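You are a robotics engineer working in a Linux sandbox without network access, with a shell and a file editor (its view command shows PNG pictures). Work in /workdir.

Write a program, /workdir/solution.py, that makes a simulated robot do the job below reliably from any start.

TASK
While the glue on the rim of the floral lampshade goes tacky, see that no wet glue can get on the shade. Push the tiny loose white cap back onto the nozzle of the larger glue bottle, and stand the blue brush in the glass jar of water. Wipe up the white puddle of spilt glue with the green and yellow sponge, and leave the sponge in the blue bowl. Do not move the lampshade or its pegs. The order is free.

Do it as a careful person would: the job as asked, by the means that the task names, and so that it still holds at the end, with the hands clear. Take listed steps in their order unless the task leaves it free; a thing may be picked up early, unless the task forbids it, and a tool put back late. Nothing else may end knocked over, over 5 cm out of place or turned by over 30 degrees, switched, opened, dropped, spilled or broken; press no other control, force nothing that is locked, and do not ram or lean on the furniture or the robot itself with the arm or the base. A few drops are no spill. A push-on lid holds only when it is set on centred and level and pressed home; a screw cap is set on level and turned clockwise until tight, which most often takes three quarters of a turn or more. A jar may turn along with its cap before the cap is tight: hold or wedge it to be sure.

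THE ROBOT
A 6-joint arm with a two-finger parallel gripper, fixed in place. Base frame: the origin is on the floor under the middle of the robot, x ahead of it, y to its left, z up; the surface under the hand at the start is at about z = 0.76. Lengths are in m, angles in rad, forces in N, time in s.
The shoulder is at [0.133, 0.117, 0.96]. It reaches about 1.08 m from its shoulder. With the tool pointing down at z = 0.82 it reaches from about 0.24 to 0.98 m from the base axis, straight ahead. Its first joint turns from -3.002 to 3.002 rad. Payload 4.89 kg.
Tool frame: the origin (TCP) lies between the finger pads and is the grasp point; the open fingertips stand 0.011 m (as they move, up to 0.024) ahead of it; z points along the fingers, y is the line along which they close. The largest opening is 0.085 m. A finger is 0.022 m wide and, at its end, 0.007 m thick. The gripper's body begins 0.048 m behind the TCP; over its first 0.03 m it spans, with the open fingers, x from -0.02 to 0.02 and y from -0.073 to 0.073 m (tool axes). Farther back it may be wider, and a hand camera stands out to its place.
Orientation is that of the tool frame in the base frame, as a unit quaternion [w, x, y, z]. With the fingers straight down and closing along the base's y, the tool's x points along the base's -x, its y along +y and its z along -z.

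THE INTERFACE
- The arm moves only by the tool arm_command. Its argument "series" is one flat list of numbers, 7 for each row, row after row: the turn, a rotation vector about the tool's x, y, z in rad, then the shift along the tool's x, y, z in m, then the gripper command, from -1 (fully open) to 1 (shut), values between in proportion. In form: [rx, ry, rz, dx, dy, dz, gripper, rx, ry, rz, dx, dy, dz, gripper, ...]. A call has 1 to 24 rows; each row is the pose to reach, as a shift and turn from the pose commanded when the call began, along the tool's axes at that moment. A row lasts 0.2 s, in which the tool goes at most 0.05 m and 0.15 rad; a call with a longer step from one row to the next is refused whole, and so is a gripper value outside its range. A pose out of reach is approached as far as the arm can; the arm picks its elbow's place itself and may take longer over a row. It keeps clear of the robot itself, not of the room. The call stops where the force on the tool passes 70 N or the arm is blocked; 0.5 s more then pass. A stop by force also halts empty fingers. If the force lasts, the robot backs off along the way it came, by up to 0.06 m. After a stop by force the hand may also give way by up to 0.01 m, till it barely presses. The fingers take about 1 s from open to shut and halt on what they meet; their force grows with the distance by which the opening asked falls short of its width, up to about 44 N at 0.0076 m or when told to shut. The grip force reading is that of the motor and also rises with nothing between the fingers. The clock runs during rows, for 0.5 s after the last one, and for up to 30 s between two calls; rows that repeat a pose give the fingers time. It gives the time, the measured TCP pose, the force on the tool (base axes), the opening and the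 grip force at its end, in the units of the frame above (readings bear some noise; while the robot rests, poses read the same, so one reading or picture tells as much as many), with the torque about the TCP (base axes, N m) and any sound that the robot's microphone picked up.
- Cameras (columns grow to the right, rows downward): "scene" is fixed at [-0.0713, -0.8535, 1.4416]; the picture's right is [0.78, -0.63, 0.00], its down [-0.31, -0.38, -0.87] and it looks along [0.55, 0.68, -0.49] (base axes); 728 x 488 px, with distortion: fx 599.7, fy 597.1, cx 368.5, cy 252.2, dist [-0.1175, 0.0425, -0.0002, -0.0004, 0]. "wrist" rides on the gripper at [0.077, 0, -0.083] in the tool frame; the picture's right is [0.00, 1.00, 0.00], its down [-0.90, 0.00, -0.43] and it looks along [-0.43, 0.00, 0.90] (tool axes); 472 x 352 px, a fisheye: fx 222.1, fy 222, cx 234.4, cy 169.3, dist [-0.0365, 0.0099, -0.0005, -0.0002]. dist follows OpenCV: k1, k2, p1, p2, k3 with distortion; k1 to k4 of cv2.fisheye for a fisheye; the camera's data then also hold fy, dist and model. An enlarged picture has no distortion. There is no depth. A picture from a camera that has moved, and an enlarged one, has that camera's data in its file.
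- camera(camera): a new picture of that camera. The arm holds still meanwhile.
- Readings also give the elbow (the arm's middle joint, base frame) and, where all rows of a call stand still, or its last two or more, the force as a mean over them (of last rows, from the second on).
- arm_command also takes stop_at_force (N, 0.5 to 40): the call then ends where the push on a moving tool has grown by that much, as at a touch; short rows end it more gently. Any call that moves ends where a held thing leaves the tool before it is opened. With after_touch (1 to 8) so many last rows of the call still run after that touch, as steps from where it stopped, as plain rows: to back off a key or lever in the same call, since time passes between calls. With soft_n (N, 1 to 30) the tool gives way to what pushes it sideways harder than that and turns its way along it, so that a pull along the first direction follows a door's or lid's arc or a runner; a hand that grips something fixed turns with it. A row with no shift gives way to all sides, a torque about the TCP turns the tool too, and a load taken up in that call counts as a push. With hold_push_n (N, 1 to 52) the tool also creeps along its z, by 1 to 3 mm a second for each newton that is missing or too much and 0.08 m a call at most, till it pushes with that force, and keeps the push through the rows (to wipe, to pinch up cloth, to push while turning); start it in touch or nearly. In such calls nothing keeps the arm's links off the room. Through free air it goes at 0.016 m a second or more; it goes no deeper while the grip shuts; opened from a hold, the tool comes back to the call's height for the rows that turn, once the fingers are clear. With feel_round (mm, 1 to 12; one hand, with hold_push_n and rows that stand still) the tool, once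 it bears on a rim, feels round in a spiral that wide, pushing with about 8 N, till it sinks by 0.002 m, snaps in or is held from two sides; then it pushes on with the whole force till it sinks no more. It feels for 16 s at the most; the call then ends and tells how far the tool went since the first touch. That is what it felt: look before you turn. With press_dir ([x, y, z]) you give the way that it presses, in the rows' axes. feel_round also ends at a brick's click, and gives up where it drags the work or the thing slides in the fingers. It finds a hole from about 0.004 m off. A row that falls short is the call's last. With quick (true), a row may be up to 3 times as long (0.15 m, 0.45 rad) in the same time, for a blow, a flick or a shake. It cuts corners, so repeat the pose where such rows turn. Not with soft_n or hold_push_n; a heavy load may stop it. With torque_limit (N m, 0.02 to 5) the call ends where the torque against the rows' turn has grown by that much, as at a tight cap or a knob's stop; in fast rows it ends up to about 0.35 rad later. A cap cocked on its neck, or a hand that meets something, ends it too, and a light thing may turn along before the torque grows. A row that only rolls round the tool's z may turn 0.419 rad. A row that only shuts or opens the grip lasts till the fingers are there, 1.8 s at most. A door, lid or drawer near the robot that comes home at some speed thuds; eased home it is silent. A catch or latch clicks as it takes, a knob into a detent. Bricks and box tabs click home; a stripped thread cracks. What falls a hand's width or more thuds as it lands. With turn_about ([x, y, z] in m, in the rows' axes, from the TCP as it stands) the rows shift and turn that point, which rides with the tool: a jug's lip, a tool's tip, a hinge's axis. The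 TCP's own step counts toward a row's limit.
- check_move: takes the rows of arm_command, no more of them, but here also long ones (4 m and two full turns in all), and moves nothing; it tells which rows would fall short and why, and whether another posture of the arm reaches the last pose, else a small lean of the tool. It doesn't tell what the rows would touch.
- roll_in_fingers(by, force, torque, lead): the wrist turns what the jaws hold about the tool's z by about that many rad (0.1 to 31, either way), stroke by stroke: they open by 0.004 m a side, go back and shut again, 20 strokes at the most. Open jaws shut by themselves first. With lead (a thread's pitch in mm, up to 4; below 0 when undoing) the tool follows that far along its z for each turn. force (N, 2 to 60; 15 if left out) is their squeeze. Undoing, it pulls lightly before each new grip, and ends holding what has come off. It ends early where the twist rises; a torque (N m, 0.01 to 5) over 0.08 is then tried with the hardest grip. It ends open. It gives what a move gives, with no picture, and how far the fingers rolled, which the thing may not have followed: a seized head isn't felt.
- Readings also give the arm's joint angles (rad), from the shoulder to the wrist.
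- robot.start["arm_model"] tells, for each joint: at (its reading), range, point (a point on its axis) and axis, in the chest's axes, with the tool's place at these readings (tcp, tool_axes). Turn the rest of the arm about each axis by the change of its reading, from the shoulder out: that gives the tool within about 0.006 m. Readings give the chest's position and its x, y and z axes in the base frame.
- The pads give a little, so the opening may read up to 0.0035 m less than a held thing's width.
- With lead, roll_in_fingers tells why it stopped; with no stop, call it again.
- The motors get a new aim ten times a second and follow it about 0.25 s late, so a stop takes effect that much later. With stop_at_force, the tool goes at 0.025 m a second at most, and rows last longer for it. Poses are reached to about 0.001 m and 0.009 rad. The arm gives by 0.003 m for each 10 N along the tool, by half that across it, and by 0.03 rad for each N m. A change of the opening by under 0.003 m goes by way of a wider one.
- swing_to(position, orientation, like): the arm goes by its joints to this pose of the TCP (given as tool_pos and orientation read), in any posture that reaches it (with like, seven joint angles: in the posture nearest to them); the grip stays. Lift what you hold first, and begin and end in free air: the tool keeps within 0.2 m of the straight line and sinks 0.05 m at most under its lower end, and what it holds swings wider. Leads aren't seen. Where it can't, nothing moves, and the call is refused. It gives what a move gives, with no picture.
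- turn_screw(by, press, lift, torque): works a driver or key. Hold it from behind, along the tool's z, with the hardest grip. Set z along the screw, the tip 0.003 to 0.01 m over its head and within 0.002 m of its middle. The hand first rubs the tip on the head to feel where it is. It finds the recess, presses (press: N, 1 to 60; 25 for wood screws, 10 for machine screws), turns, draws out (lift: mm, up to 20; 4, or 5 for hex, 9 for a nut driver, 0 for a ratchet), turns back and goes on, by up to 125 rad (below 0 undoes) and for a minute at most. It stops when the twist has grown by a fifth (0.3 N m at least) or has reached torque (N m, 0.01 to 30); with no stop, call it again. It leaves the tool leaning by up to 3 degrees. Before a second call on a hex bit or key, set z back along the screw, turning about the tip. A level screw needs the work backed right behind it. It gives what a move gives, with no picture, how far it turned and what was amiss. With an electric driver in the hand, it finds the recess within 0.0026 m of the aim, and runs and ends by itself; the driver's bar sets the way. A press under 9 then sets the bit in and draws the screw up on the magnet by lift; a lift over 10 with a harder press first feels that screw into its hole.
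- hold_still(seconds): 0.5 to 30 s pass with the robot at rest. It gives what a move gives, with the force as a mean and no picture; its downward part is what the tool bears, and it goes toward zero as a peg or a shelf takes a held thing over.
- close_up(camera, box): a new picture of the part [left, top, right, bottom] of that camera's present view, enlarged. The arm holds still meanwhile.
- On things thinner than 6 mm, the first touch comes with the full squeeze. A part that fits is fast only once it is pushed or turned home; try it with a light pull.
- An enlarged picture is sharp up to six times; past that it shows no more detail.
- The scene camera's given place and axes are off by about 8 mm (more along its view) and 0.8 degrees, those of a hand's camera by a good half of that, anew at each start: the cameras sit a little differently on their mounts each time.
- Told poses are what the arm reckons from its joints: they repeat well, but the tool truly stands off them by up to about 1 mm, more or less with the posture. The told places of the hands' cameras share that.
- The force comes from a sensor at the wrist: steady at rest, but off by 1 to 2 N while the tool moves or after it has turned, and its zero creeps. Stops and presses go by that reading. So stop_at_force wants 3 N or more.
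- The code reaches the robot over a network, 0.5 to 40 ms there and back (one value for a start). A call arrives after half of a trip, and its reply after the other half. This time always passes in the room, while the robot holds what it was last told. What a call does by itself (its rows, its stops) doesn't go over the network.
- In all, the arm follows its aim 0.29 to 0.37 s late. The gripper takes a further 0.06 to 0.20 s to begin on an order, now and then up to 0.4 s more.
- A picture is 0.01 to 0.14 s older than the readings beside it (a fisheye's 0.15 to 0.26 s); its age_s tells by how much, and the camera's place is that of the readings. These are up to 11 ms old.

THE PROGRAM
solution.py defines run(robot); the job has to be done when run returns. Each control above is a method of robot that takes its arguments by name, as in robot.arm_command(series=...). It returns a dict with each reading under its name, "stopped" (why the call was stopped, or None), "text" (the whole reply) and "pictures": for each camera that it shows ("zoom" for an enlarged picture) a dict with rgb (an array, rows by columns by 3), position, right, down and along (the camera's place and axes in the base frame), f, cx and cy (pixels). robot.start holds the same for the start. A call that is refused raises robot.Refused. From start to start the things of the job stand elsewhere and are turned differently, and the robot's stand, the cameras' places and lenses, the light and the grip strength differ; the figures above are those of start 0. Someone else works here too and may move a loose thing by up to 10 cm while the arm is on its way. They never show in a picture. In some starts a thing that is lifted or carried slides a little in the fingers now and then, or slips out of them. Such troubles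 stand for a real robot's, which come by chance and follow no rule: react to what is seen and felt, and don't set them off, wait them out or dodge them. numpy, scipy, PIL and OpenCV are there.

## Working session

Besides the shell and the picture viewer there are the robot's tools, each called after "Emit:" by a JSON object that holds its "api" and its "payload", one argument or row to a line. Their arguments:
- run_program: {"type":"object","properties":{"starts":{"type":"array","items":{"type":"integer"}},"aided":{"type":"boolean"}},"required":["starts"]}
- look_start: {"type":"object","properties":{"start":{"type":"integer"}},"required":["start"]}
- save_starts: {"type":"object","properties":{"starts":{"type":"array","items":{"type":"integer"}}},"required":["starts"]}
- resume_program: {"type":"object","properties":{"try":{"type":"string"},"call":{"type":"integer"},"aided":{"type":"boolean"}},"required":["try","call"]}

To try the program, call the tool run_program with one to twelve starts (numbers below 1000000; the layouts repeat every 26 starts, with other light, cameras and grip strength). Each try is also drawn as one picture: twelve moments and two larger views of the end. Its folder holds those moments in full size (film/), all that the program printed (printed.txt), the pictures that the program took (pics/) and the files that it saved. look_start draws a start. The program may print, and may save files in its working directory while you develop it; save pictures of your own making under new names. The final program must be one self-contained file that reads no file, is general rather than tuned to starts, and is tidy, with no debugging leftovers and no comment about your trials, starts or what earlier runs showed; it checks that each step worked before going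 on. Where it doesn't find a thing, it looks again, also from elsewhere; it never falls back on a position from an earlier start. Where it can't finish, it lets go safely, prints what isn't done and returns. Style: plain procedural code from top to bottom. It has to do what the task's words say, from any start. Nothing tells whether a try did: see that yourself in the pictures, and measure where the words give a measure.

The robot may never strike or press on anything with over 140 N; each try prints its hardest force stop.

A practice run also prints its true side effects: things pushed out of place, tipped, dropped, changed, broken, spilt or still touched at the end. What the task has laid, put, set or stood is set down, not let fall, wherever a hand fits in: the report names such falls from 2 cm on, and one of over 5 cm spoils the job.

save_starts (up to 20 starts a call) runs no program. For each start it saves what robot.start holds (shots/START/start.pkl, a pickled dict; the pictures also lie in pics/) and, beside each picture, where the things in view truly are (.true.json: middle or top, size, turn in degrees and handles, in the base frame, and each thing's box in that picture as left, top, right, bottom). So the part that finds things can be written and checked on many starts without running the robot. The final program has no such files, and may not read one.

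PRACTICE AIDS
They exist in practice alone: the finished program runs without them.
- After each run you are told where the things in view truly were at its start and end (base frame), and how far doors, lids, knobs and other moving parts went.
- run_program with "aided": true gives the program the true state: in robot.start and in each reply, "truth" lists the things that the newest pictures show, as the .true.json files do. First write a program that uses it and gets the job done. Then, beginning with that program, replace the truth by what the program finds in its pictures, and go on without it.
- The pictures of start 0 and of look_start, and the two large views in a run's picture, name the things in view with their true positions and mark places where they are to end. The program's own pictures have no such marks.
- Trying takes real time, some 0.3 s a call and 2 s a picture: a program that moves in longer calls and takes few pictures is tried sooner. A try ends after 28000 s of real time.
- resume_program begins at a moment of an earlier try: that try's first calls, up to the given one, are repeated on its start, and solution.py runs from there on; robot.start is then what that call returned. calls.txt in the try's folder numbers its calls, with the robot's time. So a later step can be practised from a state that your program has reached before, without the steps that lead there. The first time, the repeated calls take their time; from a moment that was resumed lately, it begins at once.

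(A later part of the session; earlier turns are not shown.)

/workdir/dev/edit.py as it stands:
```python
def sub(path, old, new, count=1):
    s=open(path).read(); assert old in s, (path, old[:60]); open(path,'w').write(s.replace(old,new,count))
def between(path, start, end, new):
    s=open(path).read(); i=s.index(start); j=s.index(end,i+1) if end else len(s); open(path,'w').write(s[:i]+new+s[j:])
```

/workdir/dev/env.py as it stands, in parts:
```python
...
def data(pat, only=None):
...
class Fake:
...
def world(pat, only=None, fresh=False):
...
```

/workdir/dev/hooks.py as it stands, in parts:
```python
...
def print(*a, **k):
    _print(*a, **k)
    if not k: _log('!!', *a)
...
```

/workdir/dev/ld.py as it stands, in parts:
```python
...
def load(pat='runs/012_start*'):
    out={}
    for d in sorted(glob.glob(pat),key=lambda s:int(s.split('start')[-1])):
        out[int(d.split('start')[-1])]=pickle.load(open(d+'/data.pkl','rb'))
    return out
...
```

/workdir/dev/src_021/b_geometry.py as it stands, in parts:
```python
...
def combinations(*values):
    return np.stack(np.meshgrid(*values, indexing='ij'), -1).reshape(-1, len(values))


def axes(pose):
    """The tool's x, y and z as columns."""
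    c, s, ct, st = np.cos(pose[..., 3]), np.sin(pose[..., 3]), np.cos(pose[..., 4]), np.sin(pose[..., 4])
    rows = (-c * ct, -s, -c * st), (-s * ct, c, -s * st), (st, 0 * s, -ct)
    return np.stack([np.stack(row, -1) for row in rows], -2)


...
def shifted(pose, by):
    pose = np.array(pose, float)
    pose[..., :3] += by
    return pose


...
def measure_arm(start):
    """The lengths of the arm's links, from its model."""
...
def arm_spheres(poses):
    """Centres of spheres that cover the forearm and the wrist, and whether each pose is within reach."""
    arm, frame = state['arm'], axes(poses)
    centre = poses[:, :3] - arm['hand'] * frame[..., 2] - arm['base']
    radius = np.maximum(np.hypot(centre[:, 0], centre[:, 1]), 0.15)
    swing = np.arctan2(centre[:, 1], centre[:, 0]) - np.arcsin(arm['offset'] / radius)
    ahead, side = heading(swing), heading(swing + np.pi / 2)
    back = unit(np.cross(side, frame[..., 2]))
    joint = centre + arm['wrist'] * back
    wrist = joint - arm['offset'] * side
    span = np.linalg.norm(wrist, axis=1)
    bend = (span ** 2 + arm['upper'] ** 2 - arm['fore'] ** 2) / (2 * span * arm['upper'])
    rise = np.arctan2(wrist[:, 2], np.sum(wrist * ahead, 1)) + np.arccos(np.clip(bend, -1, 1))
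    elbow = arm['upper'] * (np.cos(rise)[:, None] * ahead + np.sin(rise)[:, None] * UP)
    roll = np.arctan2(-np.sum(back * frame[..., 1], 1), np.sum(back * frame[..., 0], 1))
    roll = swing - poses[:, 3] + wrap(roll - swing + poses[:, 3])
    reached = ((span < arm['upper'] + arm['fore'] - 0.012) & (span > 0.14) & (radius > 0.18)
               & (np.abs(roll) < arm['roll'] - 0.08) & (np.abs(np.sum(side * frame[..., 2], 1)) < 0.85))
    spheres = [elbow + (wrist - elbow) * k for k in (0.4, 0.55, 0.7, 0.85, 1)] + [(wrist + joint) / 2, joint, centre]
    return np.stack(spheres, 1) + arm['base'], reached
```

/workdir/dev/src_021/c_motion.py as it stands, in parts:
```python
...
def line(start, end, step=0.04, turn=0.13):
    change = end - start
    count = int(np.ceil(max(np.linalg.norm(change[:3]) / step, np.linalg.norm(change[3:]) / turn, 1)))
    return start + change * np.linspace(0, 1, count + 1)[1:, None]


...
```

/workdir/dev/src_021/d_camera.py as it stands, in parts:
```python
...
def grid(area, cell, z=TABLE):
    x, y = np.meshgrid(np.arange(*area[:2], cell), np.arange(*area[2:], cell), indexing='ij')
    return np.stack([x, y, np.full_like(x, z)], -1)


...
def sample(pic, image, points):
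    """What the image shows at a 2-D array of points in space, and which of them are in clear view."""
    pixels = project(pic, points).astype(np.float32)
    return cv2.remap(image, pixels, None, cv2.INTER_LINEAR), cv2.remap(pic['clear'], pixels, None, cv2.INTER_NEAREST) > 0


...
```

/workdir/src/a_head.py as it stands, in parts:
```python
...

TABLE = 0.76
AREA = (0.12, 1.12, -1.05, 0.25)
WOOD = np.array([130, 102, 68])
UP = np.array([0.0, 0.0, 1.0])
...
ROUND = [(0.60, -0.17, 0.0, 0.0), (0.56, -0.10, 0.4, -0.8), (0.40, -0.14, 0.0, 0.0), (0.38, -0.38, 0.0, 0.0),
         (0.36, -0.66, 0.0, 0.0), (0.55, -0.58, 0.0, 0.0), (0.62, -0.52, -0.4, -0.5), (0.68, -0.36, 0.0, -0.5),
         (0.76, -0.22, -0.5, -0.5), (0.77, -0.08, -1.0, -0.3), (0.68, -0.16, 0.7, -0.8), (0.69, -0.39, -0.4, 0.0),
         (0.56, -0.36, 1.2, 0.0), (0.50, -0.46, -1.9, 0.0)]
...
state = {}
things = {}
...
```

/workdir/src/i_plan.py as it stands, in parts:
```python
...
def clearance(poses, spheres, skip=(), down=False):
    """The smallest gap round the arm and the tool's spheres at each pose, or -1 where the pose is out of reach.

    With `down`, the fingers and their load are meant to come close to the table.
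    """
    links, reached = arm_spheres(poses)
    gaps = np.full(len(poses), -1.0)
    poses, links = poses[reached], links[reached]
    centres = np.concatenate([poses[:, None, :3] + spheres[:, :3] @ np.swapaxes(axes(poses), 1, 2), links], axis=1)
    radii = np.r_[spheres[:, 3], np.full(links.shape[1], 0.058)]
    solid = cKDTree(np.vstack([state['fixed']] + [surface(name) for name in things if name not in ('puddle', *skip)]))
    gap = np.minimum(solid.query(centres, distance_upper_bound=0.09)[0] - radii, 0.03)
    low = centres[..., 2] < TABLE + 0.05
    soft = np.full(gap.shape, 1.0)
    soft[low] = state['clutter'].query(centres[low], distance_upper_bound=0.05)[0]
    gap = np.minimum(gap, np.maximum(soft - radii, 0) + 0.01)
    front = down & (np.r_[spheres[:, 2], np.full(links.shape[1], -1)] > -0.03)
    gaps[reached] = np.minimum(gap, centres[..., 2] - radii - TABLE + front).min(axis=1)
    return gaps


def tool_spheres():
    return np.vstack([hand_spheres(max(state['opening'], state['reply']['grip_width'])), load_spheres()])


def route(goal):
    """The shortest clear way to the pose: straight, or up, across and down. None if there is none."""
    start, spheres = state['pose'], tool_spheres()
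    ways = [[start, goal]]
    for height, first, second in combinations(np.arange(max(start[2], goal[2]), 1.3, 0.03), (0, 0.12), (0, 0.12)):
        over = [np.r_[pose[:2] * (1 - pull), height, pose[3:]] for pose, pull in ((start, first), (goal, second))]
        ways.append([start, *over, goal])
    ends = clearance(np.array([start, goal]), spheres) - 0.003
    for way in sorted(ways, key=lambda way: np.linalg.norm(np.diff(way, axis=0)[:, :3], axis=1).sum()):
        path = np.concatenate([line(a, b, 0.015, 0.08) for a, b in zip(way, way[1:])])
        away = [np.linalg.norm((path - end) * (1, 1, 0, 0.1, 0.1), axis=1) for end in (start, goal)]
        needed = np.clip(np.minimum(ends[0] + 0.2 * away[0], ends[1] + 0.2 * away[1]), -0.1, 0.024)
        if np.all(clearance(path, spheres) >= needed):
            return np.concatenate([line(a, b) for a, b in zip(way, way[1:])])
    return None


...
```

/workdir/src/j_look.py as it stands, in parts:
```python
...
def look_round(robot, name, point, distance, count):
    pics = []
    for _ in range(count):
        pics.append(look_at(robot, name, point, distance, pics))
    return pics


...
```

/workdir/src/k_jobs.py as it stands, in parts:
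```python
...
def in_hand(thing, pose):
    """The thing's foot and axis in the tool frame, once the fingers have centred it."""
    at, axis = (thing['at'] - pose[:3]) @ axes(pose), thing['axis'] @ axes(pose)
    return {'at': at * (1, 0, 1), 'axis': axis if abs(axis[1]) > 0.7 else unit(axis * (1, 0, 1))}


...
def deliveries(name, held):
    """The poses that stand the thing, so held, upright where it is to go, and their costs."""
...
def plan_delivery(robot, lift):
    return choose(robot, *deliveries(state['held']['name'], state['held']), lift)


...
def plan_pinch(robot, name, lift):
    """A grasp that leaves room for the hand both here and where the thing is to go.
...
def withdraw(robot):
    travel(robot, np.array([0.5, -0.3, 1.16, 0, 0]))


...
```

View /workdir/runs/022_start127/film/09_366s.png

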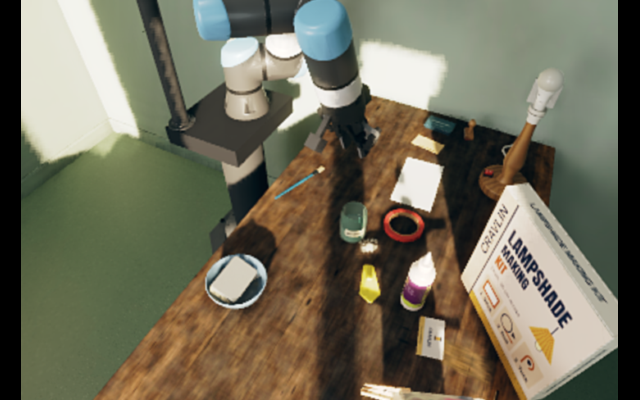

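```bash
cd /workdir; cat > solution.py <<'E'
import numpy as np
def run(robot):
    s=robot.start
    print({k:s.get(k) for k in ('tool_pos','orientation','joint angles','elbow','stopped','contact_force')})
    robot.camera(camera='scene'); robot.camera(camera='wrist')
E
```

```text
(no output)
```

Emit:
{"api": "resume_program", "payload": {
  "try": "022_start127",
  "call": 223
}}

```text
start 127: the program ran to its end; ended at 296 s after 2 calls; force stops 0; side effects: none; picture: runs/024_start127/film.png
truly, at the start (base frame, m): glue nozzle middle [0.791, -0.431, 0.919], turned 74.0 degrees; glue brush middle [0.383, -0.207, 0.764], turned 66.0 degrees; brush jar middle [0.59, -0.314, 0.805], turned 32.0 degrees; sponge middle [0.62, -0.53, 0.776]; water bowl middle [0.425, -0.582, 0.783], turned 124.0 degrees; light bulb middle [0.915, 0.05, 1.087], turned -90.0 degrees; shade ring middle [0.915, 0.05, 1.03], turned -90.0 degrees; lining panel middle [0.685, -0.05, 0.76], turned -86.0 degrees; swing tag middle [0.66, 0.14, 0.76], turned -10.0 degrees; ink pad lid middle [0.67, 0.246, 0.775], turned to -0.0 degrees (shut 0.0, open 115.0); lamp switch middle [0.865, 0.05, 0.796], turned to -11.0 degrees (shut -11.0, open 11.0)
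truly, at the end (base frame, m): glue nozzle middle [0.79, -0.431, 0.919], turned 74.0 degrees; glue brush middle [0.381, -0.211, 0.764], turned 71.0 degrees; brush jar middle [0.59, -0.314, 0.805], turned 32.0 degrees; sponge middle [0.417, -0.583, 0.794]; water bowl middle [0.425, -0.582, 0.783], turned 124.0 degrees
truly, parts that move: ink pad lid turns from 0 (shut) to 115 (open) degrees: -0 at the start, -0 to -0 on the way, -0 at the end; lamp switch turns from -11 (shut) to 11 (open) degrees: -11 at the start, -11 to -11 on the way, -11 at the end; peg lever turns from 0 (shut) to 15 (open) degrees: 7.3 at the start, 7.3 to 7.3 on the way, 7.3 at the end; peg lever turns from 0 (shut) to 15 (open) degrees: 7.3 at the start, 7.3 to 7.3 on the way, 7.3 at the end; peg lever turns from 0 (shut) to 15 (open) degrees: 7.3 at the start, 7.3 to 7.3 on the way, 7.3 at the end; peg lever turns from 0 (shut) to 15 (open) degrees: 7.3 at the start, 7.3 to 7.3 on the way, 7.3 at the end; kit box lid turns from 0 (shut) to 170 (open) degrees: 0 at the start, 0 to 0 on the way, 0 at the end; peg lever turns from 0 (shut) to 15 (open) degrees: 7.3 at the start, 7.3 to 7.3 on the way, 7.3 at the end
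{'tool_pos': [0.3831, -0.143, 1.0814], 'orientation': [0.17, -0.149, 0.974, 0.031], 'joint angles': [-1.072, -0.559, 0.0, 2.175, 1.676, 1.227, -1.367], 'elbow': [-0.041, 0.201, 1.3208], 'stopped': 'stopped in row 13: the arm was blocked (upper arm on something outside); the commanded pose is now the measured one', 'contact_force': [-3.1, 2.2, -1.0]}
```

```bash
cd /workdir; ls runs/024_start127/pics; python3 - <<'E'
import json,glob,numpy as np,cv2
for s in range(26):
    T={}
    for f in glob.glob(f'shots/{s}/**/*.true.json',recursive=True):
        j=json.load(open(f)); j=j if isinstance(j,list) else j.get('things',j)
        for t in j: T[t['name']]=t
    print(s,[(n[:8],T[n]['centre'][:2]) for n in ('light bulb','ink pad','lining panel','lampshade kit box','glue brush') if n in T])
ims=[]
import pickle
for s in (1,2,3,6,7,8,13,17,18):
    S=pickle.load(open(f'shots/{s}/start.pkl','rb')); im=cv2.resize(S['pictures']['scene']['rgb'][...,::-1],(520,350)); cv2.putText(im,str(s),(5,25),0,0.9,(0,0,255),2); ims.append(im)
cv2.imwrite('dev/m.png',np.vstack([np.hstack(ims[i:i+3]) for i in (0,3,6)]))
E
```

```text
255_scene.json
255_scene.png
256_wrist.json
256_wrist.png
0 [('light bu', [0.865, 0.1]), ('lining p', [0.635, 0.0]), ('glue bru', [0.34, -0.164])]
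1 [('lining p', [0.635, 0.0]), ('lampshad', [0.937, -0.371]), ('glue bru', [0.323, -0.152])]
2 [('lining p', [0.685, -0.05]), ('glue bru', [0.44, -0.155])]
3 [('lining p', [0.635, 0.0]), ('glue bru', [0.307, -0.224])]
4 [('light bu', [0.865, 0.05]), ('ink pad', [0.62, 0.25]), ('lining p', [0.635, -0.05]), ('glue bru', [0.487, -0.179])]
5 [('lining p', [0.685, 0.05]), ('glue bru', [0.408, -0.289])]
6 [('glue bru', [0.359, -0.258])]
7 [('glue bru', [0.32, -0.294])]
8 [('glue bru', [0.442, -0.173])]
9 [('glue bru', [0.301, -0.412])]
10 [('glue bru', [0.357, -0.174])]
11 [('glue bru', [0.288, -0.423])]
12 [('glue bru', [0.309, -0.513])]
13 [('lining p', [0.635, 0.0]), ('glue bru', [0.427, -0.11])]
14 [('light bu', [0.865, 0.1]), ('lining p', [0.635, 0.0]), ('glue bru', [0.349, -0.361])]
15 [('glue bru', [0.382, -0.215])]
16 [('light bu', [0.865, 0.1]), ('lining p', [0.635, 0.0]), ('glue bru', [0.413, -0.244])]
17 [('glue bru', [0.442, -0.171])]
18 [('glue bru', [0.393, -0.358])]
19 [('glue bru', [0.333, -0.216])]
20 [('light bu', [0.865, 0.1]), ('lining p', [0.635, 0.0]), ('glue bru', [0.465, -0.296])]
21 [('glue bru', [0.236, -0.259])]
22 [('glue bru', [0.428, -0.144])]
23 [('glue bru', [0.383, -0.207])]
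24 [('glue bru', [0.306, -0.235])]
25 [('light bu', [0.915, 0.05]), ('lining p', [0.685, -0.05]), ('glue bru', [0.356, -0.291])]
```

View /workdir/dev/m.png

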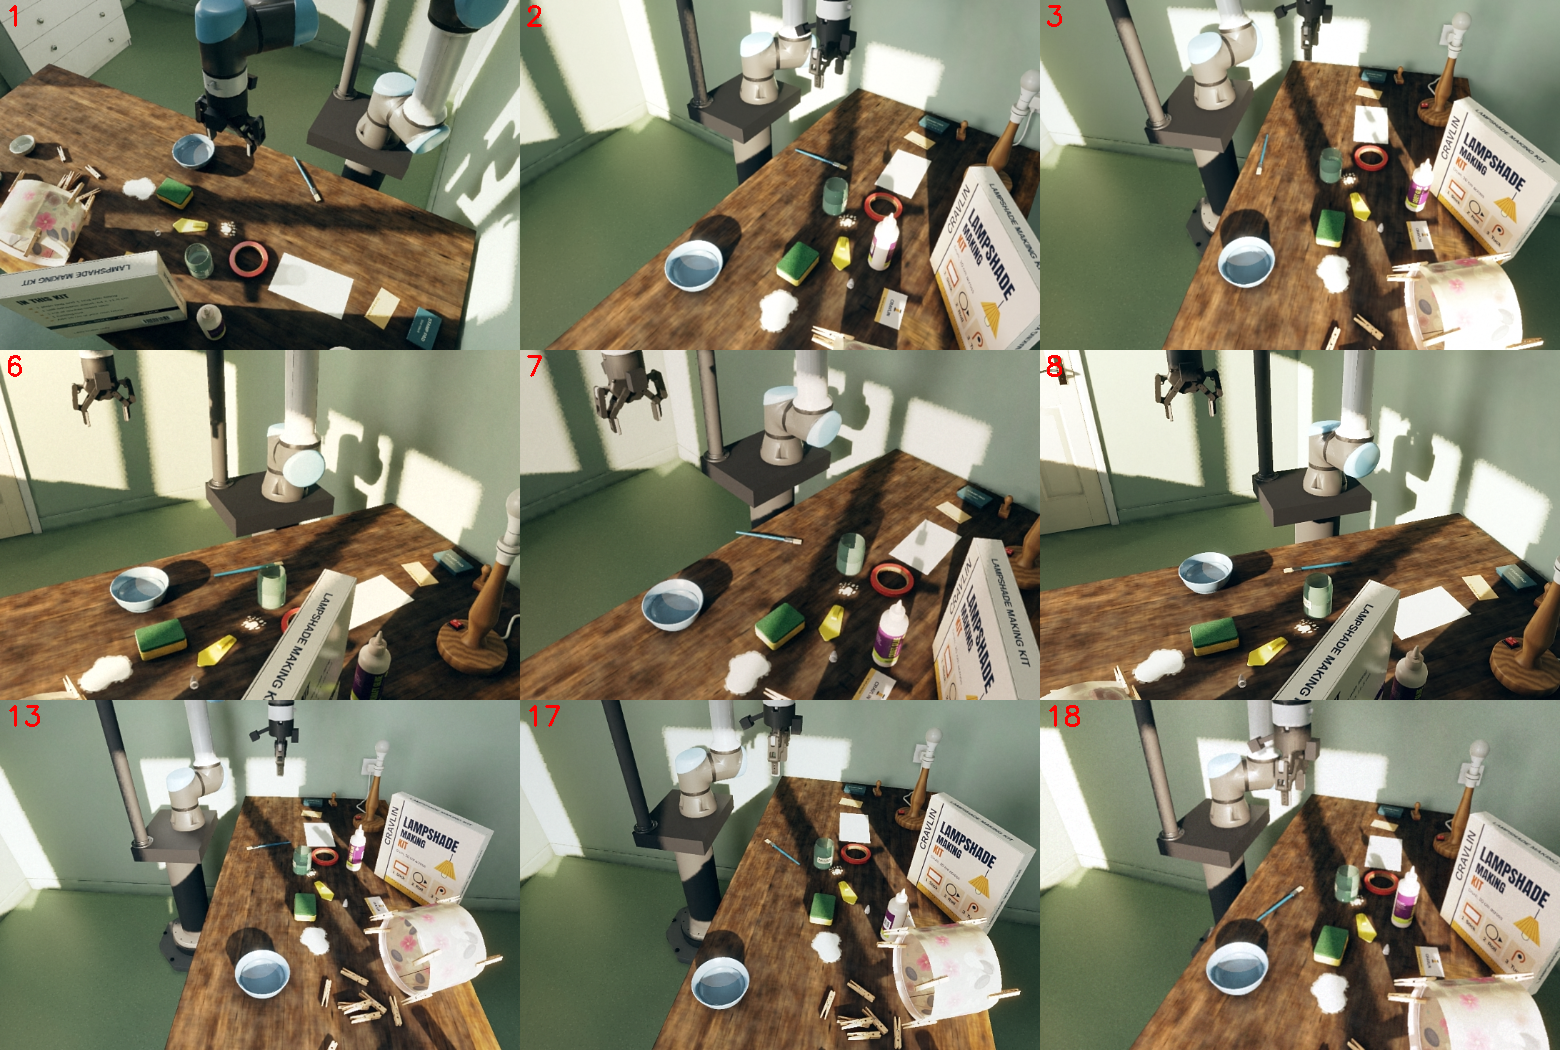

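```bash
cd /workdir; python3 - <<'E'
import glob,pickle,numpy as np
R={}
for d in glob.glob('runs/*/data.pkl'):
    try: D=pickle.load(open(d,'rb'))
    except Exception: continue
    T=D.get('truth') or {}
    if isinstance(T,dict) and 'lining panel' in T: R[int(d.split('start')[1].split('/')[0])%26]=T['lining panel']['centre'][:2]
print(sorted(R.items()))
exec(open('dev/env.py').read())
ims=[]
for s,D in data('runs/023_start127'):
    cells=grid((0.1,1.1,0.0,0.5),0.002)
    L=[]
    for p in D['pics']:
        c,seen=sample(p,p['rgb'],cells); L.append(np.where(seen[...,None],c,np.nan))
    im=np.nan_to_num(np.nanmedian(L,0)).astype(np.uint8)
    im=cv2.resize(im,None,fx=2,fy=2)
    for y in (0.3,0.35,0.4): cv2.line(im,(int(y*1000),0),(int(y*1000),60),(255,0,0),1)
    cv2.imwrite('dev/m.png',im[:,:,::-1])
E
```

```text
[(0, [0.635, 0.0]), (1, [0.635, 0.0]), (2, [0.685, -0.05]), (3, [0.635, 0.0]), (4, [0.635, -0.05]), (5, [0.685, 0.05]), (6, [0.585, -0.05]), (7, [0.635, 0.0]), (8, [0.685, 0.0]), (9, [0.635, 0.0]), (10, [0.635, -0.05]), (11, [0.635, -0.05]), (12, [0.635, 0.0]), (13, [0.635, 0.0]), (14, [0.635, 0.0]), (15, [0.635, -0.05]), (16, [0.635, 0.0]), (17, [0.685, 0.05]), (18, [0.635, 0.0]), (19, [0.585, 0.0]), (20, [0.635, 0.0]), (21, [0.585, 0.0]), (22, [0.635, 0.0]), (23, [0.685, -0.05]), (24, [0.585, -0.05]), (25, [0.685, -0.05])]<stdin>:16: RuntimeWarning: All-NaN slice encountered
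```

View /workdir/dev/m.png

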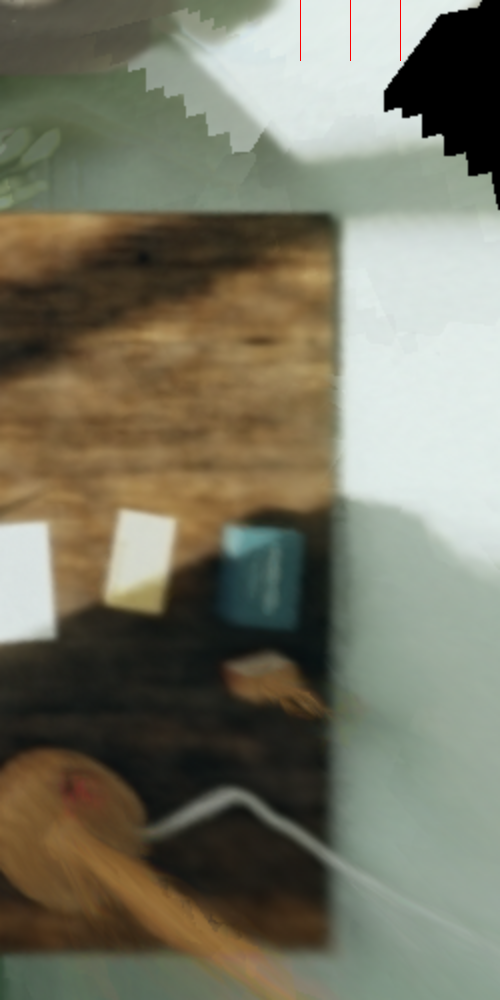

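Emit:
{"api": "resume_program", "payload": {
  "try": "022_start127",
  "call": 248
}}

```text
start 127: the program ran to its end; ended at 323 s after 2 calls; force stops 0; side effects: none; picture: runs/025_start127/film.png
truly, at the start (base frame, m): glue nozzle middle [0.791, -0.431, 0.919], turned 74.0 degrees; glue brush middle [0.383, -0.207, 0.764], turned 66.0 degrees; brush jar middle [0.59, -0.314, 0.805], turned 32.0 degrees; sponge middle [0.62, -0.53, 0.776]; water bowl middle [0.425, -0.582, 0.783], turned 124.0 degrees; light bulb middle [0.915, 0.05, 1.087], turned -90.0 degrees; shade ring middle [0.915, 0.05, 1.03], turned -90.0 degrees; lining panel middle [0.685, -0.05, 0.76], turned -86.0 degrees; swing tag middle [0.66, 0.14, 0.76], turned -10.0 degrees; ink pad lid middle [0.67, 0.246, 0.775], turned to -0.0 degrees (shut 0.0, open 115.0); lamp switch middle [0.865, 0.05, 0.796], turned to -11.0 degrees (shut -11.0, open 11.0)
truly, at the end (base frame, m): glue nozzle middle [0.79, -0.431, 0.919], turned 74.0 degrees; glue brush middle [0.381, -0.211, 0.764], turned 71.0 degrees; brush jar middle [0.59, -0.314, 0.805], turned 32.0 degrees; sponge middle [0.417, -0.583, 0.794]; water bowl middle [0.425, -0.582, 0.783], turned 124.0 degrees; lining panel middle [0.685, -0.05, 0.76], turned -86.0 degrees; double-sided tape roll middle [0.7, -0.23, 0.766], turned -90.0 degrees
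truly, parts that move: ink pad lid turns from 0 (shut) to 115 (open) degrees: -0 at the start, -0 to -0 on the way, -0 at the end; lamp switch turns from -11 (shut) to 11 (open) degrees: -11 at the start, -11 to -11 on the way, -11 at the end; kit box lid turns from 0 (shut) to 170 (open) degrees: 0 at the start, 0 to 0 on the way, 0 at the end
{'tool_pos': [0.4099, -0.1111, 1.0837], 'orientation': [0.17, 0.217, 0.96, -0.038], 'joint angles': [-0.756, -0.581, 0.0, 2.248, 2.002, 1.464, -0.293], 'elbow': [-0.105, 0.165, 1.3148], 'stopped': 'stopped in row 11: the arm was blocked; the commanded pose is now the measured one', 'contact_force': [-2.2, 1.7, -0.4]}
```

Emit:
{"api": "resume_program", "payload": {
  "try": "022_start127",
  "call": 278
}}

```text
start 127: the program ran to its end; ended at 355 s after 2 calls; force stops 0; side effects: none; picture: runs/026_start127/film.png
truly, at the start (base frame, m): glue nozzle middle [0.791, -0.431, 0.919], turned 74.0 degrees; glue brush middle [0.383, -0.207, 0.764], turned 66.0 degrees; brush jar middle [0.59, -0.314, 0.805], turned 32.0 degrees; sponge middle [0.62, -0.53, 0.776]; water bowl middle [0.425, -0.582, 0.783], turned 124.0 degrees; light bulb middle [0.915, 0.05, 1.087], turned -90.0 degrees; shade ring middle [0.915, 0.05, 1.03], turned -90.0 degrees; lining panel middle [0.685, -0.05, 0.76], turned -86.0 degrees; swing tag middle [0.66, 0.14, 0.76], turned -10.0 degrees; ink pad lid middle [0.67, 0.246, 0.775], turned to -0.0 degrees (shut 0.0, open 115.0); lamp switch middle [0.865, 0.05, 0.796], turned to -11.0 degrees (shut -11.0, open 11.0)
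truly, at the end (base frame, m): glue nozzle middle [0.79, -0.431, 0.919], turned 74.0 degrees; glue brush middle [0.381, -0.211, 0.764], turned 71.0 degrees; brush jar middle [0.59, -0.314, 0.805], turned 32.0 degrees; sponge middle [0.417, -0.583, 0.794]; water bowl middle [0.425, -0.582, 0.783], turned 124.0 degrees; lining panel middle [0.685, -0.05, 0.76], turned -86.0 degrees; double-sided tape roll middle [0.7, -0.23, 0.766], turned -90.0 degrees
truly, parts that move: ink pad lid turns from 0 (shut) to 115 (open) degrees: -0 at the start, -0 to -0 on the way, -0 at the end; lamp switch turns from -11 (shut) to 11 (open) degrees: -11 at the start, -11 to -11 on the way, -11 at the end; kit box lid turns from 0 (shut) to 170 (open) degrees: 0 at the start, 0 to 0 on the way, 0 at the end; peg lever turns from 0 (shut) to 15 (open) degrees: 7.3 at the start, 7.3 to 7.3 on the way, 7.3 at the end
{'tool_pos': [0.4106, -0.1138, 1.0837], 'orientation': [0.169, 0.21, 0.962, -0.038], 'joint angles': [-0.766, -0.576, 0.0, 2.243, 1.998, 1.459, -0.318], 'elbow': [-0.102, 0.165, 1.3168], 'stopped': 'stopped in row 2: the arm was blocked; the commanded pose is now the measured one', 'contact_force': [-2.3, 1.3, -0.3]}
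```

```bash
cd /workdir; python3 - <<'E'
import sys; sys.path.insert(0,'dev')
from edit import *
sub('src/a_head.py',"TABLE = 0.76\n","TABLE = 0.76\nWALL = 0.31\n")
sub('src/b_geometry.py','"""Centres of spheres that cover the forearm and the wrist, and whether each pose is within reach."""','"""Centres of spheres that cover the elbow, the forearm and the wrist, and whether each pose is within reach."""')
sub('src/b_geometry.py',"""    spheres = [elbow + (wrist - elbow) * k for k in (0.4, 0.55, 0.7, 0.85, 1)] + [(wrist + joint) / 2, joint, centre]
""","""    spheres = [elbow + 0.145 * side, elbow, (wrist + joint) / 2, joint, centre]
    spheres += [elbow + (wrist - elbow) * k for k in (0.4, 0.55, 0.7, 0.85, 1)]
""")
sub('src/i_plan.py',"""    gap = np.minimum(solid.query(centres, distance_upper_bound=0.09)[0] - radii, 0.03)
""","""    gap = np.minimum(solid.query(centres, distance_upper_bound=0.09)[0], WALL - centres[..., 1])
    gap = np.minimum(gap - radii, 0.03)
""")
E
ls -d runs/*/ | while read d; do [ -f $d/data.pkl ] && echo -n "$(basename $d) "; done; echo
cat > dev/t28.py <<'E'
exec(open('/workdir/dev/env.py').read())
D=pickle.load(open('runs/023_start127/data.pkl','rb')); state['arm']=measure_arm(D['start'])
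P=[np.array([0.5,-0.3,1.16,0,0])]
for x,y,yaw,tilt in ROUND:
    stop=np.array([x,y,1.16,yaw,tilt]); pair=[shifted(stop,s*axes(stop)[:,1]) for s in (-0.025,0.025)]
    for p in sorted(pair,key=lambda p:np.linalg.norm(p[:3]-P[-1][:3])):
        L=line(P[-1],p); S=arm_spheres(L)[0]; print(np.round(p,2),round(S[...,1].max()+0.058,3)); P.append(p)
for s in range(26):
    S=pickle.load(open(f'shots/{s}/start.pkl','rb')); L=line(np.r_[S['tool_pos'],0,0],np.r_[S['tool_pos'][:2],1.16,0,0]); L=np.vstack([L,line(L[-1],P[1])]); print(round(arm_spheres(L)[0][...,1].max()+0.058,3),end=' ')
E
python3 dev/t28.py
```

```text
012_start1 012_start10 012_start12 012_start20 012_start24 012_start25 012_start28 012_start4 012_start43 012_start48 012_start5 012_start8 013_start1 013_start25 013_start4 013_start48 013_start5 013_start8 014_start0 015_start0 016_start1 016_start24 016_start4 016_start52 017_start1 017_start10 017_start22 017_start24 017_start25 017_start4 017_start5 017_start8 018_start2 018_start24 018_start25 018_start3 018_start6 018_start7 019_start11 019_start12 019_start13 019_start14 019_start15 019_start24 019_start3 019_start9 020_start16 020_start17 020_start18 020_start19 020_start20 020_start21 021_start23 021_start25 021_start8 021_start9 023_start127 
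[ 0.6  -0.2   1.16  0.    0.  ] 0.142
[ 0.6  -0.15  1.16  0.    0.  ] 0.16
[ 0.57 -0.12  1.16  0.4  -0.8 ] 0.232
[ 0.55 -0.08  1.16  0.4  -0.8 ] 0.263
[ 0.4  -0.12  1.16  0.    0.  ] 0.282
[ 0.4  -0.16  1.16  0.    0.  ] 0.264
[ 0.38 -0.36  1.16  0.    0.  ] 0.243
[ 0.38 -0.4   1.16  0.    0.  ] 0.13
[ 0.36 -0.64  1.16  0.    0.  ] 0.077
[ 0.36 -0.68  1.16  0.    0.  ] -0.131
[ 0.55 -0.6   1.16  0.    0.  ] -0.135
[ 0.55 -0.55  1.16  0.    0.  ] -0.08
[ 0.61 -0.54  1.16 -0.4  -0.5 ] -0.016
[ 0.63 -0.5   1.16 -0.4  -0.5 ] 0.013
[ 0.68 -0.38  1.16  0.   -0.5 ] 0.05
[ 0.68 -0.34  1.16  0.   -0.5 ] 0.081
[ 0.75 -0.24  1.16 -0.5  -0.5 ] 0.121
[ 0.77 -0.2   1.16 -0.5  -0.5 ] 0.131
[ 0.75 -0.09  1.16 -1.   -0.3 ] 0.16
[ 0.79 -0.07  1.16 -1.   -0.3 ] 0.161
[ 0.7  -0.18  1.16  0.7  -0.8 ] 0.162
[ 0.66 -0.14  1.16  0.7  -0.8 ] 0.143
[ 0.7  -0.37  1.16 -0.4   0.  ] 0.141
[ 0.68 -0.41  1.16 -0.4   0.  ] -0.002
[ 0.58 -0.37  1.16  1.2   0.  ] 0.056
[ 0.54 -0.35  1.16  1.2   0.  ] 0.087
[ 0.48 -0.45  1.16 -1.9   0.  ] 0.086
[ 0.52 -0.47  1.16 -1.9   0.  ] 0.021
0.168 0.142 0.17 0.238 0.197 0.202 0.167 0.148 0.147 0.143 0.142 0.142 0.159 0.198 0.197 0.143 0.18 0.146 0.142 0.142 0.19 0.153 0.171 0.142 0.174 0.153 
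```

```bash
cd /workdir; nproc; cat > dev/t29.py <<'E'
exec(open('/workdir/dev/env.py').read())
def travel(robot,goal):
    p=route(goal); assert p is not None; state['pose']=goal; state['frame']=axes(goal)
photo=lambda r:{'pose':state['pose']}
wy=lambda p: round(float(arm_spheres(p[None])[0][...,1].max()+0.058),2)
for s,D in world('runs/'+sys.argv[1],fresh=True):
    out=[sys.argv[1]]
    try:
        b=things['brush']; mid=b['at']+0.09*b['axis']
        v=look_round(Fake(),'brush',np.r_[mid[:2],TABLE+0.05],0.36,3); out.append([round(np.degrees(p['pose'][3])) for p in v])
        v=look_round(Fake(),'brush',np.r_[mid[:2],TABLE],0.24,2); out.append([round(np.degrees(p['pose'][3])) for p in v])
        p=plan_pinch(Fake(),'brush',0.07); out+=[p.round(2).tolist(),wy(shifted(p,0.07*UP))]; travel(0,shifted(p,0.07*UP))
        state['held']=dict(in_hand(things.pop('brush'),p),name='brush'); q=plan_delivery(Fake(),0.11); out+=[q.round(2).tolist(),wy(shifted(q,0.11*UP))]
        state['held']=None
        v=look_round(Fake(),'brush',things['jar']['at']+0.12*UP,0.27,3); out.append([round(np.degrees(p['pose'][3])) for p in v])
        v=look_round(Fake(),'bowl',things['bowl']['at']+0.045*UP,0.22,2); out.append([round(np.degrees(p['pose'][3])) for p in v])
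    except Exception as e: out.append(repr(e))
    print(*out)
E
cat > dev/all26.txt <<'E'
016_start52
017_start1
018_start2
019_start3
017_start4
017_start5
018_start6
018_start7
021_start8
021_start9
017_start10
019_start11
019_start12
019_start13
019_start14
019_start15
020_start16
020_start17
020_start18
020_start19
020_start20
020_start21
017_start22
023_start127
019_start24
021_start25
E
time (cat dev/all26.txt | OMP_NUM_THREADS=1 xargs -P 4 -n1 python3 dev/t29.py)
```

```text
2
017_start1 [60, -30, -135] [-135, -210] [0.29, -0.18, 0.79, -2.29, 0.7] 0.11 [0.73, -0.26, 0.9, -1.83, -0.87] 0.12 [-135, -30, 75] [75, -30]
016_start52 [45, -60, -165] [-165, -90] [0.38, -0.18, 0.79, -0.38, 0.7] 0.08 [0.54, -0.26, 0.9, -0.26, -0.87] 0.14 [-15, -120, -195] [-195, -90]
019_start3 [30, -75, -180] [-180, -90] [0.3, -0.19, 0.79, -1.45, -0.17] 0.23 NoRoom('there is no room for the hand')
018_start2 [30, 120, -75] [-75, -180] [0.4, -0.16, 0.79, -3.07, 0.52] 0.18 NoRoom('there is no room for the hand')
017_start4 [15, -90, -195] [-195, -90] [0.5, -0.21, 0.79, -1.3, 0.17] 0.09 [0.55, -0.32, 0.89, -2.62, -1.4] 0.05 [-75, -180, 30] [-15, -120]
018_start6 [15, 105, -120] [-120, -225] [0.35, -0.3, 0.79, -1.7, 0.7] -0.03 [0.49, -0.24, 0.9, -1.57, -0.87] 0.18 [-90, -195, 15] [15, -90]
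017_start5 [0, -105, -210] [-210, -105] [0.4, -0.25, 0.79, 1.9, 0.7] 0.07 [0.59, -0.23, 0.9, 1.83, -0.87] -0.02 [105, 0, -105] [-105, -210]
018_start7 [0, 90, -120] [-120, -225] [0.28, -0.32, 0.79, -2.55, 0.7] 0.01 [0.56, -0.21, 0.9, -2.62, -0.87] 0.12 [-150, -45, 60] [60, -45]
021_start8 [30, 120, -75] [-75, -180] [0.45, -0.13, 0.79, 1.43, 0.7] 0.17 [0.59, -0.26, 0.9, 1.31, -0.87] -0.0 [75, -30, -135] [-135, -30]
021_start9 [0, -105, -210] [-210, -105] [0.32, -0.44, 0.79, -0.96, 0.52] -0.09 [0.55, -0.25, 0.9, -1.05, -1.05] 0.13 [-60, -165, 45] [45, -60]
019_start11 [0, -105, -210] [-210, -105] [0.29, -0.38, 0.79, 1.46, 0.7] -0.0 [0.56, -0.34, 0.9, 1.57, -0.87] -0.08 [90, -15, -120] [-120, -15]
017_start10 [45, -60, -165] [-165, -75] [0.4, -0.17, 0.79, -0.08, 0.7] 0.1 [0.52, -0.28, 0.9, 0.0, -0.87] 0.12 [0, -105, -210] [-195, -90]
019_start12 [0, -105, -210] [-210, -105] [0.3, -0.55, 0.79, -1.8, 0.7] -0.22 [0.54, -0.32, 0.9, -1.83, -0.87] 0.13 [-105, -210, 0] [0, -105]
019_start14 [0, -105, -210] [-210, -105] [0.32, -0.33, 0.79, -4.0, 0.7] -0.02 [0.58, -0.26, 0.9, -2.62, -0.87] 0.09 [-195, -90, 15] [15, -90]
019_start13 [45, 120, -105] [-105, 0] [0.47, -0.1, 0.79, 0.32, 0.7] 0.14 [0.54, -0.27, 0.9, 0.26, -0.87] 0.11 [15, -90, -195] [-165, -60]
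019_start15 [30, 105, -120] [-120, -15] [0.42, -0.2, 0.79, 0.33, 0.7] 0.11 [0.54, -0.32, 0.9, 0.26, -0.87] 0.07 [15, -90, -195] [-195, -90]
020_start16 [0, -105, -210] [-210, -105] [0.4, -0.2, 0.79, 1.91, 0.7] 0.1 [0.57, -0.29, 0.9, 1.83, -0.87] -0.05 [105, 0, -105] [-105, -210]
020_start18 [0, -105, -210] [-210, -105] [0.38, -0.4, 0.79, -1.95, 0.7] -0.1 [0.56, -0.25, 0.9, -1.83, -0.87] 0.15 [-105, 0, 105] [90, -15]
020_start17 [30, 120, -75] [-75, -180] [0.47, -0.19, 0.79, -0.66, 0.35] 0.09 [0.58, -0.19, 0.89, -0.79, -1.22] 0.12 [-45, -150, 60] [45, -60]
020_start19 [30, -75, -180] [-180, -75] [0.32, -0.26, 0.79, -1.78, 0.7] 0.0 [0.52, -0.25, 0.9, -1.83, -0.87] 0.16 [-105, -210, 0] [0, -105]
020_start20 [0, -105, -210] [-210, -105] [0.45, -0.26, 0.79, 1.88, 0.7] 0.08 [0.57, -0.29, 0.9, 1.83, -0.87] -0.05 [105, 0, -105] [-105, -210]
020_start21 [15, -90, -195] [-195, -120] [0.25, -0.3, 0.79, -1.25, 0.7] -0.03 [0.5, -0.25, 0.9, -1.31, -0.87] 0.17 [-75, -180, 30] [30, -75]
017_start22 [45, 120, -90] [-90, -195] [0.47, -0.13, 0.79, 0.35, 0.7] 0.13 [0.54, -0.28, 0.9, 0.26, -0.87] 0.11 [15, -90, -195] [-195, -90]
023_start127 [30, 105, -120] [-120, -15] [0.37, -0.25, 0.79, -1.98, 0.7] 0.02 [0.6, -0.3, 0.9, -2.09, -0.87] 0.12 [-120, -15, 90] [90, -15]
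021_start25 [0, -120, -225] [-225, -120] [0.37, -0.25, 0.79, 1.3, 0.7] 0.12 [0.6, -0.34, 0.9, 1.31, -0.87] -0.07 [75, -30, -135] [-135, -240]
019_start24 [15, 90, -90] [-90, -195] [0.3, -0.21, 0.79, 1.73, 0.17] 0.22 NoRoom('there is no room for the hand')
real	6m57.694s
user	10m22.931s
sys	3m11.288s
```

```bash
cd /workdir; for r in 019_start3 019_start24 018_start2; do echo $r; grep "choose" runs/$r/log.txt | grep "<" | tail -9 | cut -c1-90 | head -6; done; cat > dev/t30.py <<'E'
exec(open('/workdir/dev/env.py').read())
wy=lambda p: np.round(arm_spheres(p)[0][...,1].max(1)+0.058,3)
for r in sys.argv[1:]:
  for s,D in world('runs/'+r):
    print(r,things['jar']['at'].round(3),things['brush']['at'].round(3),things['brush']['axis'].round(2))
    for WALL in (0.31,0.5):
        p=plan_pinch(Fake(),'brush',0.07); held=in_hand(things['brush'],p); P,c=deliveries('brush',held)
        print(' ',WALL,p.round(2),[(P[i].round(2).tolist(),round(c[i],1),wy(P[i:i+1])[0],wy(shifted(P[i:i+1],0.11*UP))[0]) for i in np.argsort(c)[:4] if np.isfinite(c[i])])
E
OMP_NUM_THREADS=1 python3 dev/t30.py 019_start3 019_start24 018_start2
```

```text
019_start3
 233.7 < choose [0.302, -0.195, 0.787, 1.692, 0.175] gap  cpu 0.0
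 238.7 < choose [0.302, -0.194, 0.787, 1.696, 0.175] gap  cpu 0.0
 250.1 < choose [0.523, -0.298, 0.889, 1.047, -1.397] gap  cpu 0.0
 256.2 < choose [0.526, -0.294, 0.991, 1.047, -0.35] gap  cpu 0.0
 260.4 < choose [0.522, -0.268, 0.991, -0.785, -0.35] gap  cpu 0.0
 265.1 < choose [0.524, -0.298, 0.889, 1.047, -1.397] gap  cpu 0.6
019_start24
 243.2 < choose [0.301, -0.206, 0.787, 1.725, 0.175] gap  cpu 0.0
 251.7 < choose [0.3, -0.206, 0.787, 1.733, 0.175] gap  cpu 0.0
 263.4 < choose [0.49, -0.321, 0.89, 1.047, -1.398] gap  cpu 0.1
 269.3 < choose [0.493, -0.317, 0.991, 1.047, -0.35] gap  cpu 0.0
 273.5 < choose [0.49, -0.291, 0.991, -0.785, -0.35] gap  cpu 0.0
 278.4 < choose [0.491, -0.321, 0.89, 1.047, -1.398] gap  cpu 1.1
018_start2
 214.7 < choose [0.774, -0.4, 0.946, 0.524, 0.001] gap  cpu 0.0
 218.0 < choose [0.773, -0.4, 0.946, 0.524, 0.001] gap  cpu 0.0
 236.3 < choose [0.405, -0.155, 0.787, 0.068, -0.349] gap  cpu 0.3
 242.4 < choose [0.407, -0.157, 0.787, -3.046, 0.349] gap  cpu 0.1
 260.4 < choose [0.608, -0.304, 0.888, -2.88, -1.223] gap  cpu 0.1
 266.5 < choose [0.608, -0.3, 0.888, -2.618, -1.223] gap  cpu 0.0
019_start3 [ 0.534 -0.28   0.76 ] [ 0.317 -0.317  0.765] [-0.12  0.99  0.  ]
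  0.31 [ 0.3  -0.19  0.79  1.69  0.17] [([0.55, -0.27, 0.89, -2.62, -1.4], np.float64(0.0), np.float64(0.061), np.float64(0.074)), ([0.52, -0.3, 0.89, 1.05, -1.4], np.float64(0.0), np.float64(-0.144), np.float64(-0.096)), ([0.53, -0.26, 0.89, -1.31, -1.4], np.float64(1.8), np.float64(0.06), np.float64(0.099)), ([0.52, -0.26, 0.89, -1.05, -1.4], np.float64(2.2), np.float64(0.014), np.float64(0.067))]
  0.5 [ 0.3  -0.19  0.79  1.69  0.17] [([0.55, -0.27, 0.89, -2.62, -1.4], np.float64(0.0), np.float64(0.061), np.float64(0.074)), ([0.52, -0.3, 0.89, 1.05, -1.4], np.float64(0.0), np.float64(-0.144), np.float64(-0.096)), ([0.53, -0.26, 0.89, -1.31, -1.4], np.float64(1.8), np.float64(0.06), np.float64(0.099)), ([0.52, -0.26, 0.89, -1.05, -1.4], np.float64(2.2), np.float64(0.014), np.float64(0.067))]
019_start24 [ 0.501 -0.302  0.76 ] [ 0.32  -0.328  0.765] [-0.15  0.99 -0.  ]
  0.31 [ 0.3  -0.21  0.79  1.73  0.17] [([0.52, -0.29, 0.89, -2.62, -1.4], np.float64(0.0), np.float64(0.05), np.float64(0.067)), ([0.49, -0.32, 0.89, 1.05, -1.4], np.float64(0.0), np.float64(-0.16), np.float64(-0.112)), ([0.49, -0.32, 0.89, 0.79, -1.4], np.float64(0.0), np.float64(-0.137), np.float64(-0.075)), ([0.5, -0.28, 0.89, -1.31, -1.4], np.float64(2.0), np.float64(0.026), np.float64(0.078))]
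  0.5 [ 0.3  -0.21  0.79  1.73  0.17] [([0.52, -0.29, 0.89, -2.62, -1.4], np.float64(0.0), np.float64(0.05), np.float64(0.067)), ([0.49, -0.32, 0.89, 1.05, -1.4], np.float64(0.0), np.float64(-0.16), np.float64(-0.112)), ([0.49, -0.32, 0.89, 0.79, -1.4], np.float64(0.0), np.float64(-0.137), np.float64(-0.075)), ([0.5, -0.28, 0.89, -1.31, -1.4], np.float64(2.0), np.float64(0.026), np.float64(0.078))]
018_start2 [ 0.587 -0.309  0.76 ] [ 0.532 -0.147  0.765] [-1.   -0.07 -0.  ]
  0.31 [ 0.4  -0.16  0.79 -3.07  0.52] [([0.61, -0.3, 0.9, -2.88, -1.05], np.float64(0.0), np.float64(0.024), np.float64(0.032)), ([0.58, -0.29, 0.9, -1.31, -1.05], np.float64(0.0), np.float64(0.077), np.float64(0.122)), ([0.57, -0.29, 0.9, -0.79, -1.05], np.float64(0.0), np.float64(0.009), np.float64(0.095)), ([0.58, -0.29, 0.9, -1.05, -1.05], np.float64(0.0), np.float64(0.048), np.float64(0.111))]
  0.5 [ 0.4  -0.16  0.79 -3.07  0.52] [([0.61, -0.3, 0.9, -2.88, -1.05], np.float64(0.0), np.float64(0.024), np.float64(0.032)), ([0.58, -0.29, 0.9, -1.31, -1.05], np.float64(0.0), np.float64(0.077), np.float64(0.122)), ([0.57, -0.29, 0.9, -0.79, -1.05], np.float64(0.0), np.float64(0.009), np.float64(0.095)), ([0.58, -0.29, 0.9, -1.05, -1.05], np.float64(0.0), np.float64(0.048), np.float64(0.111))]
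```

```bash
cd /workdir; python3 - <<'E'
import sys; sys.path.insert(0,'dev')
from edit import *
between('src/i_plan.py','    """The shortest clear way to the pose','    ends = clearance(','''    """The shortest clear way to the pose: straight, or up, across and down, if need be by way of the table's middle."""
    start, spheres = state['pose'], tool_spheres()
    ways = [[start, goal]]
    for height, first, second in combinations(np.arange(max(start[2], goal[2]), 1.3, 0.03), (0, 0.12), (0, 0.12)):
        over = [np.r_[pose[:2] * (1 - pull), height, pose[3:]] for pose, pull in ((start, first), (goal, second))]
        ways.append([start, *over, goal])
        if first == second:
            ways.append([start, over[0], *(np.r_[MIDDLE, height, pose[3], 0] for pose in over), over[1], goal])
''')
sub('src/a_head.py',"WALL = 0.31\n","WALL = 0.31\nMIDDLE = (0.55, -0.33)\n")
sub('src/k_jobs.py',"np.array([0.5, -0.3, 1.16, 0, 0])","np.r_[MIDDLE, 1.16, 0, 0]")
E
cat > dev/t30.py <<'E'
exec(open('/workdir/dev/env.py').read())
wy=lambda p: np.round(arm_spheres(p)[0][...,1].max(1)+0.058,3)
for r in sys.argv[1:]:
  for s,D in world('runs/'+r):
    p0=plan_pinch(Fake(),'brush',0.07); b=things.pop('brush')
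    for flip in (0,1):
        p=p0.copy()
        if flip: p[3]+=np.pi*(1 if p[3]<0 else -1); p[4]*=-1
        state['held']=dict(in_hand(b,p),name='brush'); state['pose']=shifted(p,0.06*UP); state['frame']=axes(p); state['opening']=0; state['reply']['grip_width']=0.007
        P,c=deliveries('brush',state['held'])
        for i in np.argsort(c)[:3]:
            t=time.time(); w=route(shifted(P[i],0.11*UP)); print(r,p.round(2),P[i].round(2),None if w is None else (len(w),w[:,2].max().round(2),wy(w).max()),'%.1f'%(time.time()-t))
E
OMP_NUM_THREADS=1 python3 dev/t30.py 019_start3 019_start24 018_start2
```

```text
019_start3 [ 0.3  -0.19  0.79  1.69  0.17] [ 0.55 -0.27  0.89 -2.62 -1.4 ] None 0.9
019_start3 [ 0.3  -0.19  0.79  1.69  0.17] [ 0.52 -0.3   0.89  1.05 -1.4 ] None 0.8
019_start3 [ 0.3  -0.19  0.79  1.69  0.17] [ 0.53 -0.26  0.89 -1.31 -1.4 ] None 0.9
019_start3 [ 0.3  -0.19  0.79 -1.45 -0.17] [ 0.53 -0.3   0.89 -1.57  1.4 ] None 0.8
019_start3 [ 0.3  -0.19  0.79 -1.45 -0.17] [ 0.54 -0.3   0.89 -1.31  1.4 ] None 0.8
019_start3 [ 0.3  -0.19  0.79 -1.45 -0.17] [ 0.55 -0.29  0.89 -0.79  1.4 ] None 0.8
019_start24 [ 0.3  -0.21  0.79  1.73  0.17] [ 0.52 -0.29  0.89 -2.62 -1.4 ] None 0.9
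019_start24 [ 0.3  -0.21  0.79  1.73  0.17] [ 0.49 -0.32  0.89  1.05 -1.4 ] None 0.8
019_start24 [ 0.3  -0.21  0.79  1.73  0.17] [ 0.49 -0.32  0.89  0.79 -1.4 ] None 1.0
019_start24 [ 0.3  -0.21  0.79 -1.42 -0.17] [ 0.5  -0.32  0.89 -1.57  1.4 ] None 0.8
019_start24 [ 0.3  -0.21  0.79 -1.42 -0.17] [ 0.5  -0.32  0.89 -1.83  1.4 ] None 1.0
019_start24 [ 0.3  -0.21  0.79 -1.42 -0.17] [ 0.49 -0.32  0.89 -2.09  1.4 ] None 1.2
018_start2 [ 0.4  -0.16  0.79 -3.07  0.52] [ 0.61 -0.3   0.9  -2.88 -1.05] None 0.8
018_start2 [ 0.4  -0.16  0.79 -3.07  0.52] [ 0.58 -0.29  0.9  -1.31 -1.05] None 1.0
018_start2 [ 0.4  -0.16  0.79 -3.07  0.52] [ 0.57 -0.29  0.9  -0.79 -1.05] None 1.0
018_start2 [ 0.4  -0.16  0.79  0.07 -0.52] [ 0.57 -0.3   0.9  -3.4   1.05] None 0.9
018_start2 [ 0.4  -0.16  0.79  0.07 -0.52] [ 0.56 -0.31  0.9  -3.14  1.05] None 1.1
018_start2 [ 0.4  -0.16  0.79  0.07 -0.52] [ 0.57 -0.3   0.9  -3.67  1.05] None 0.8
```

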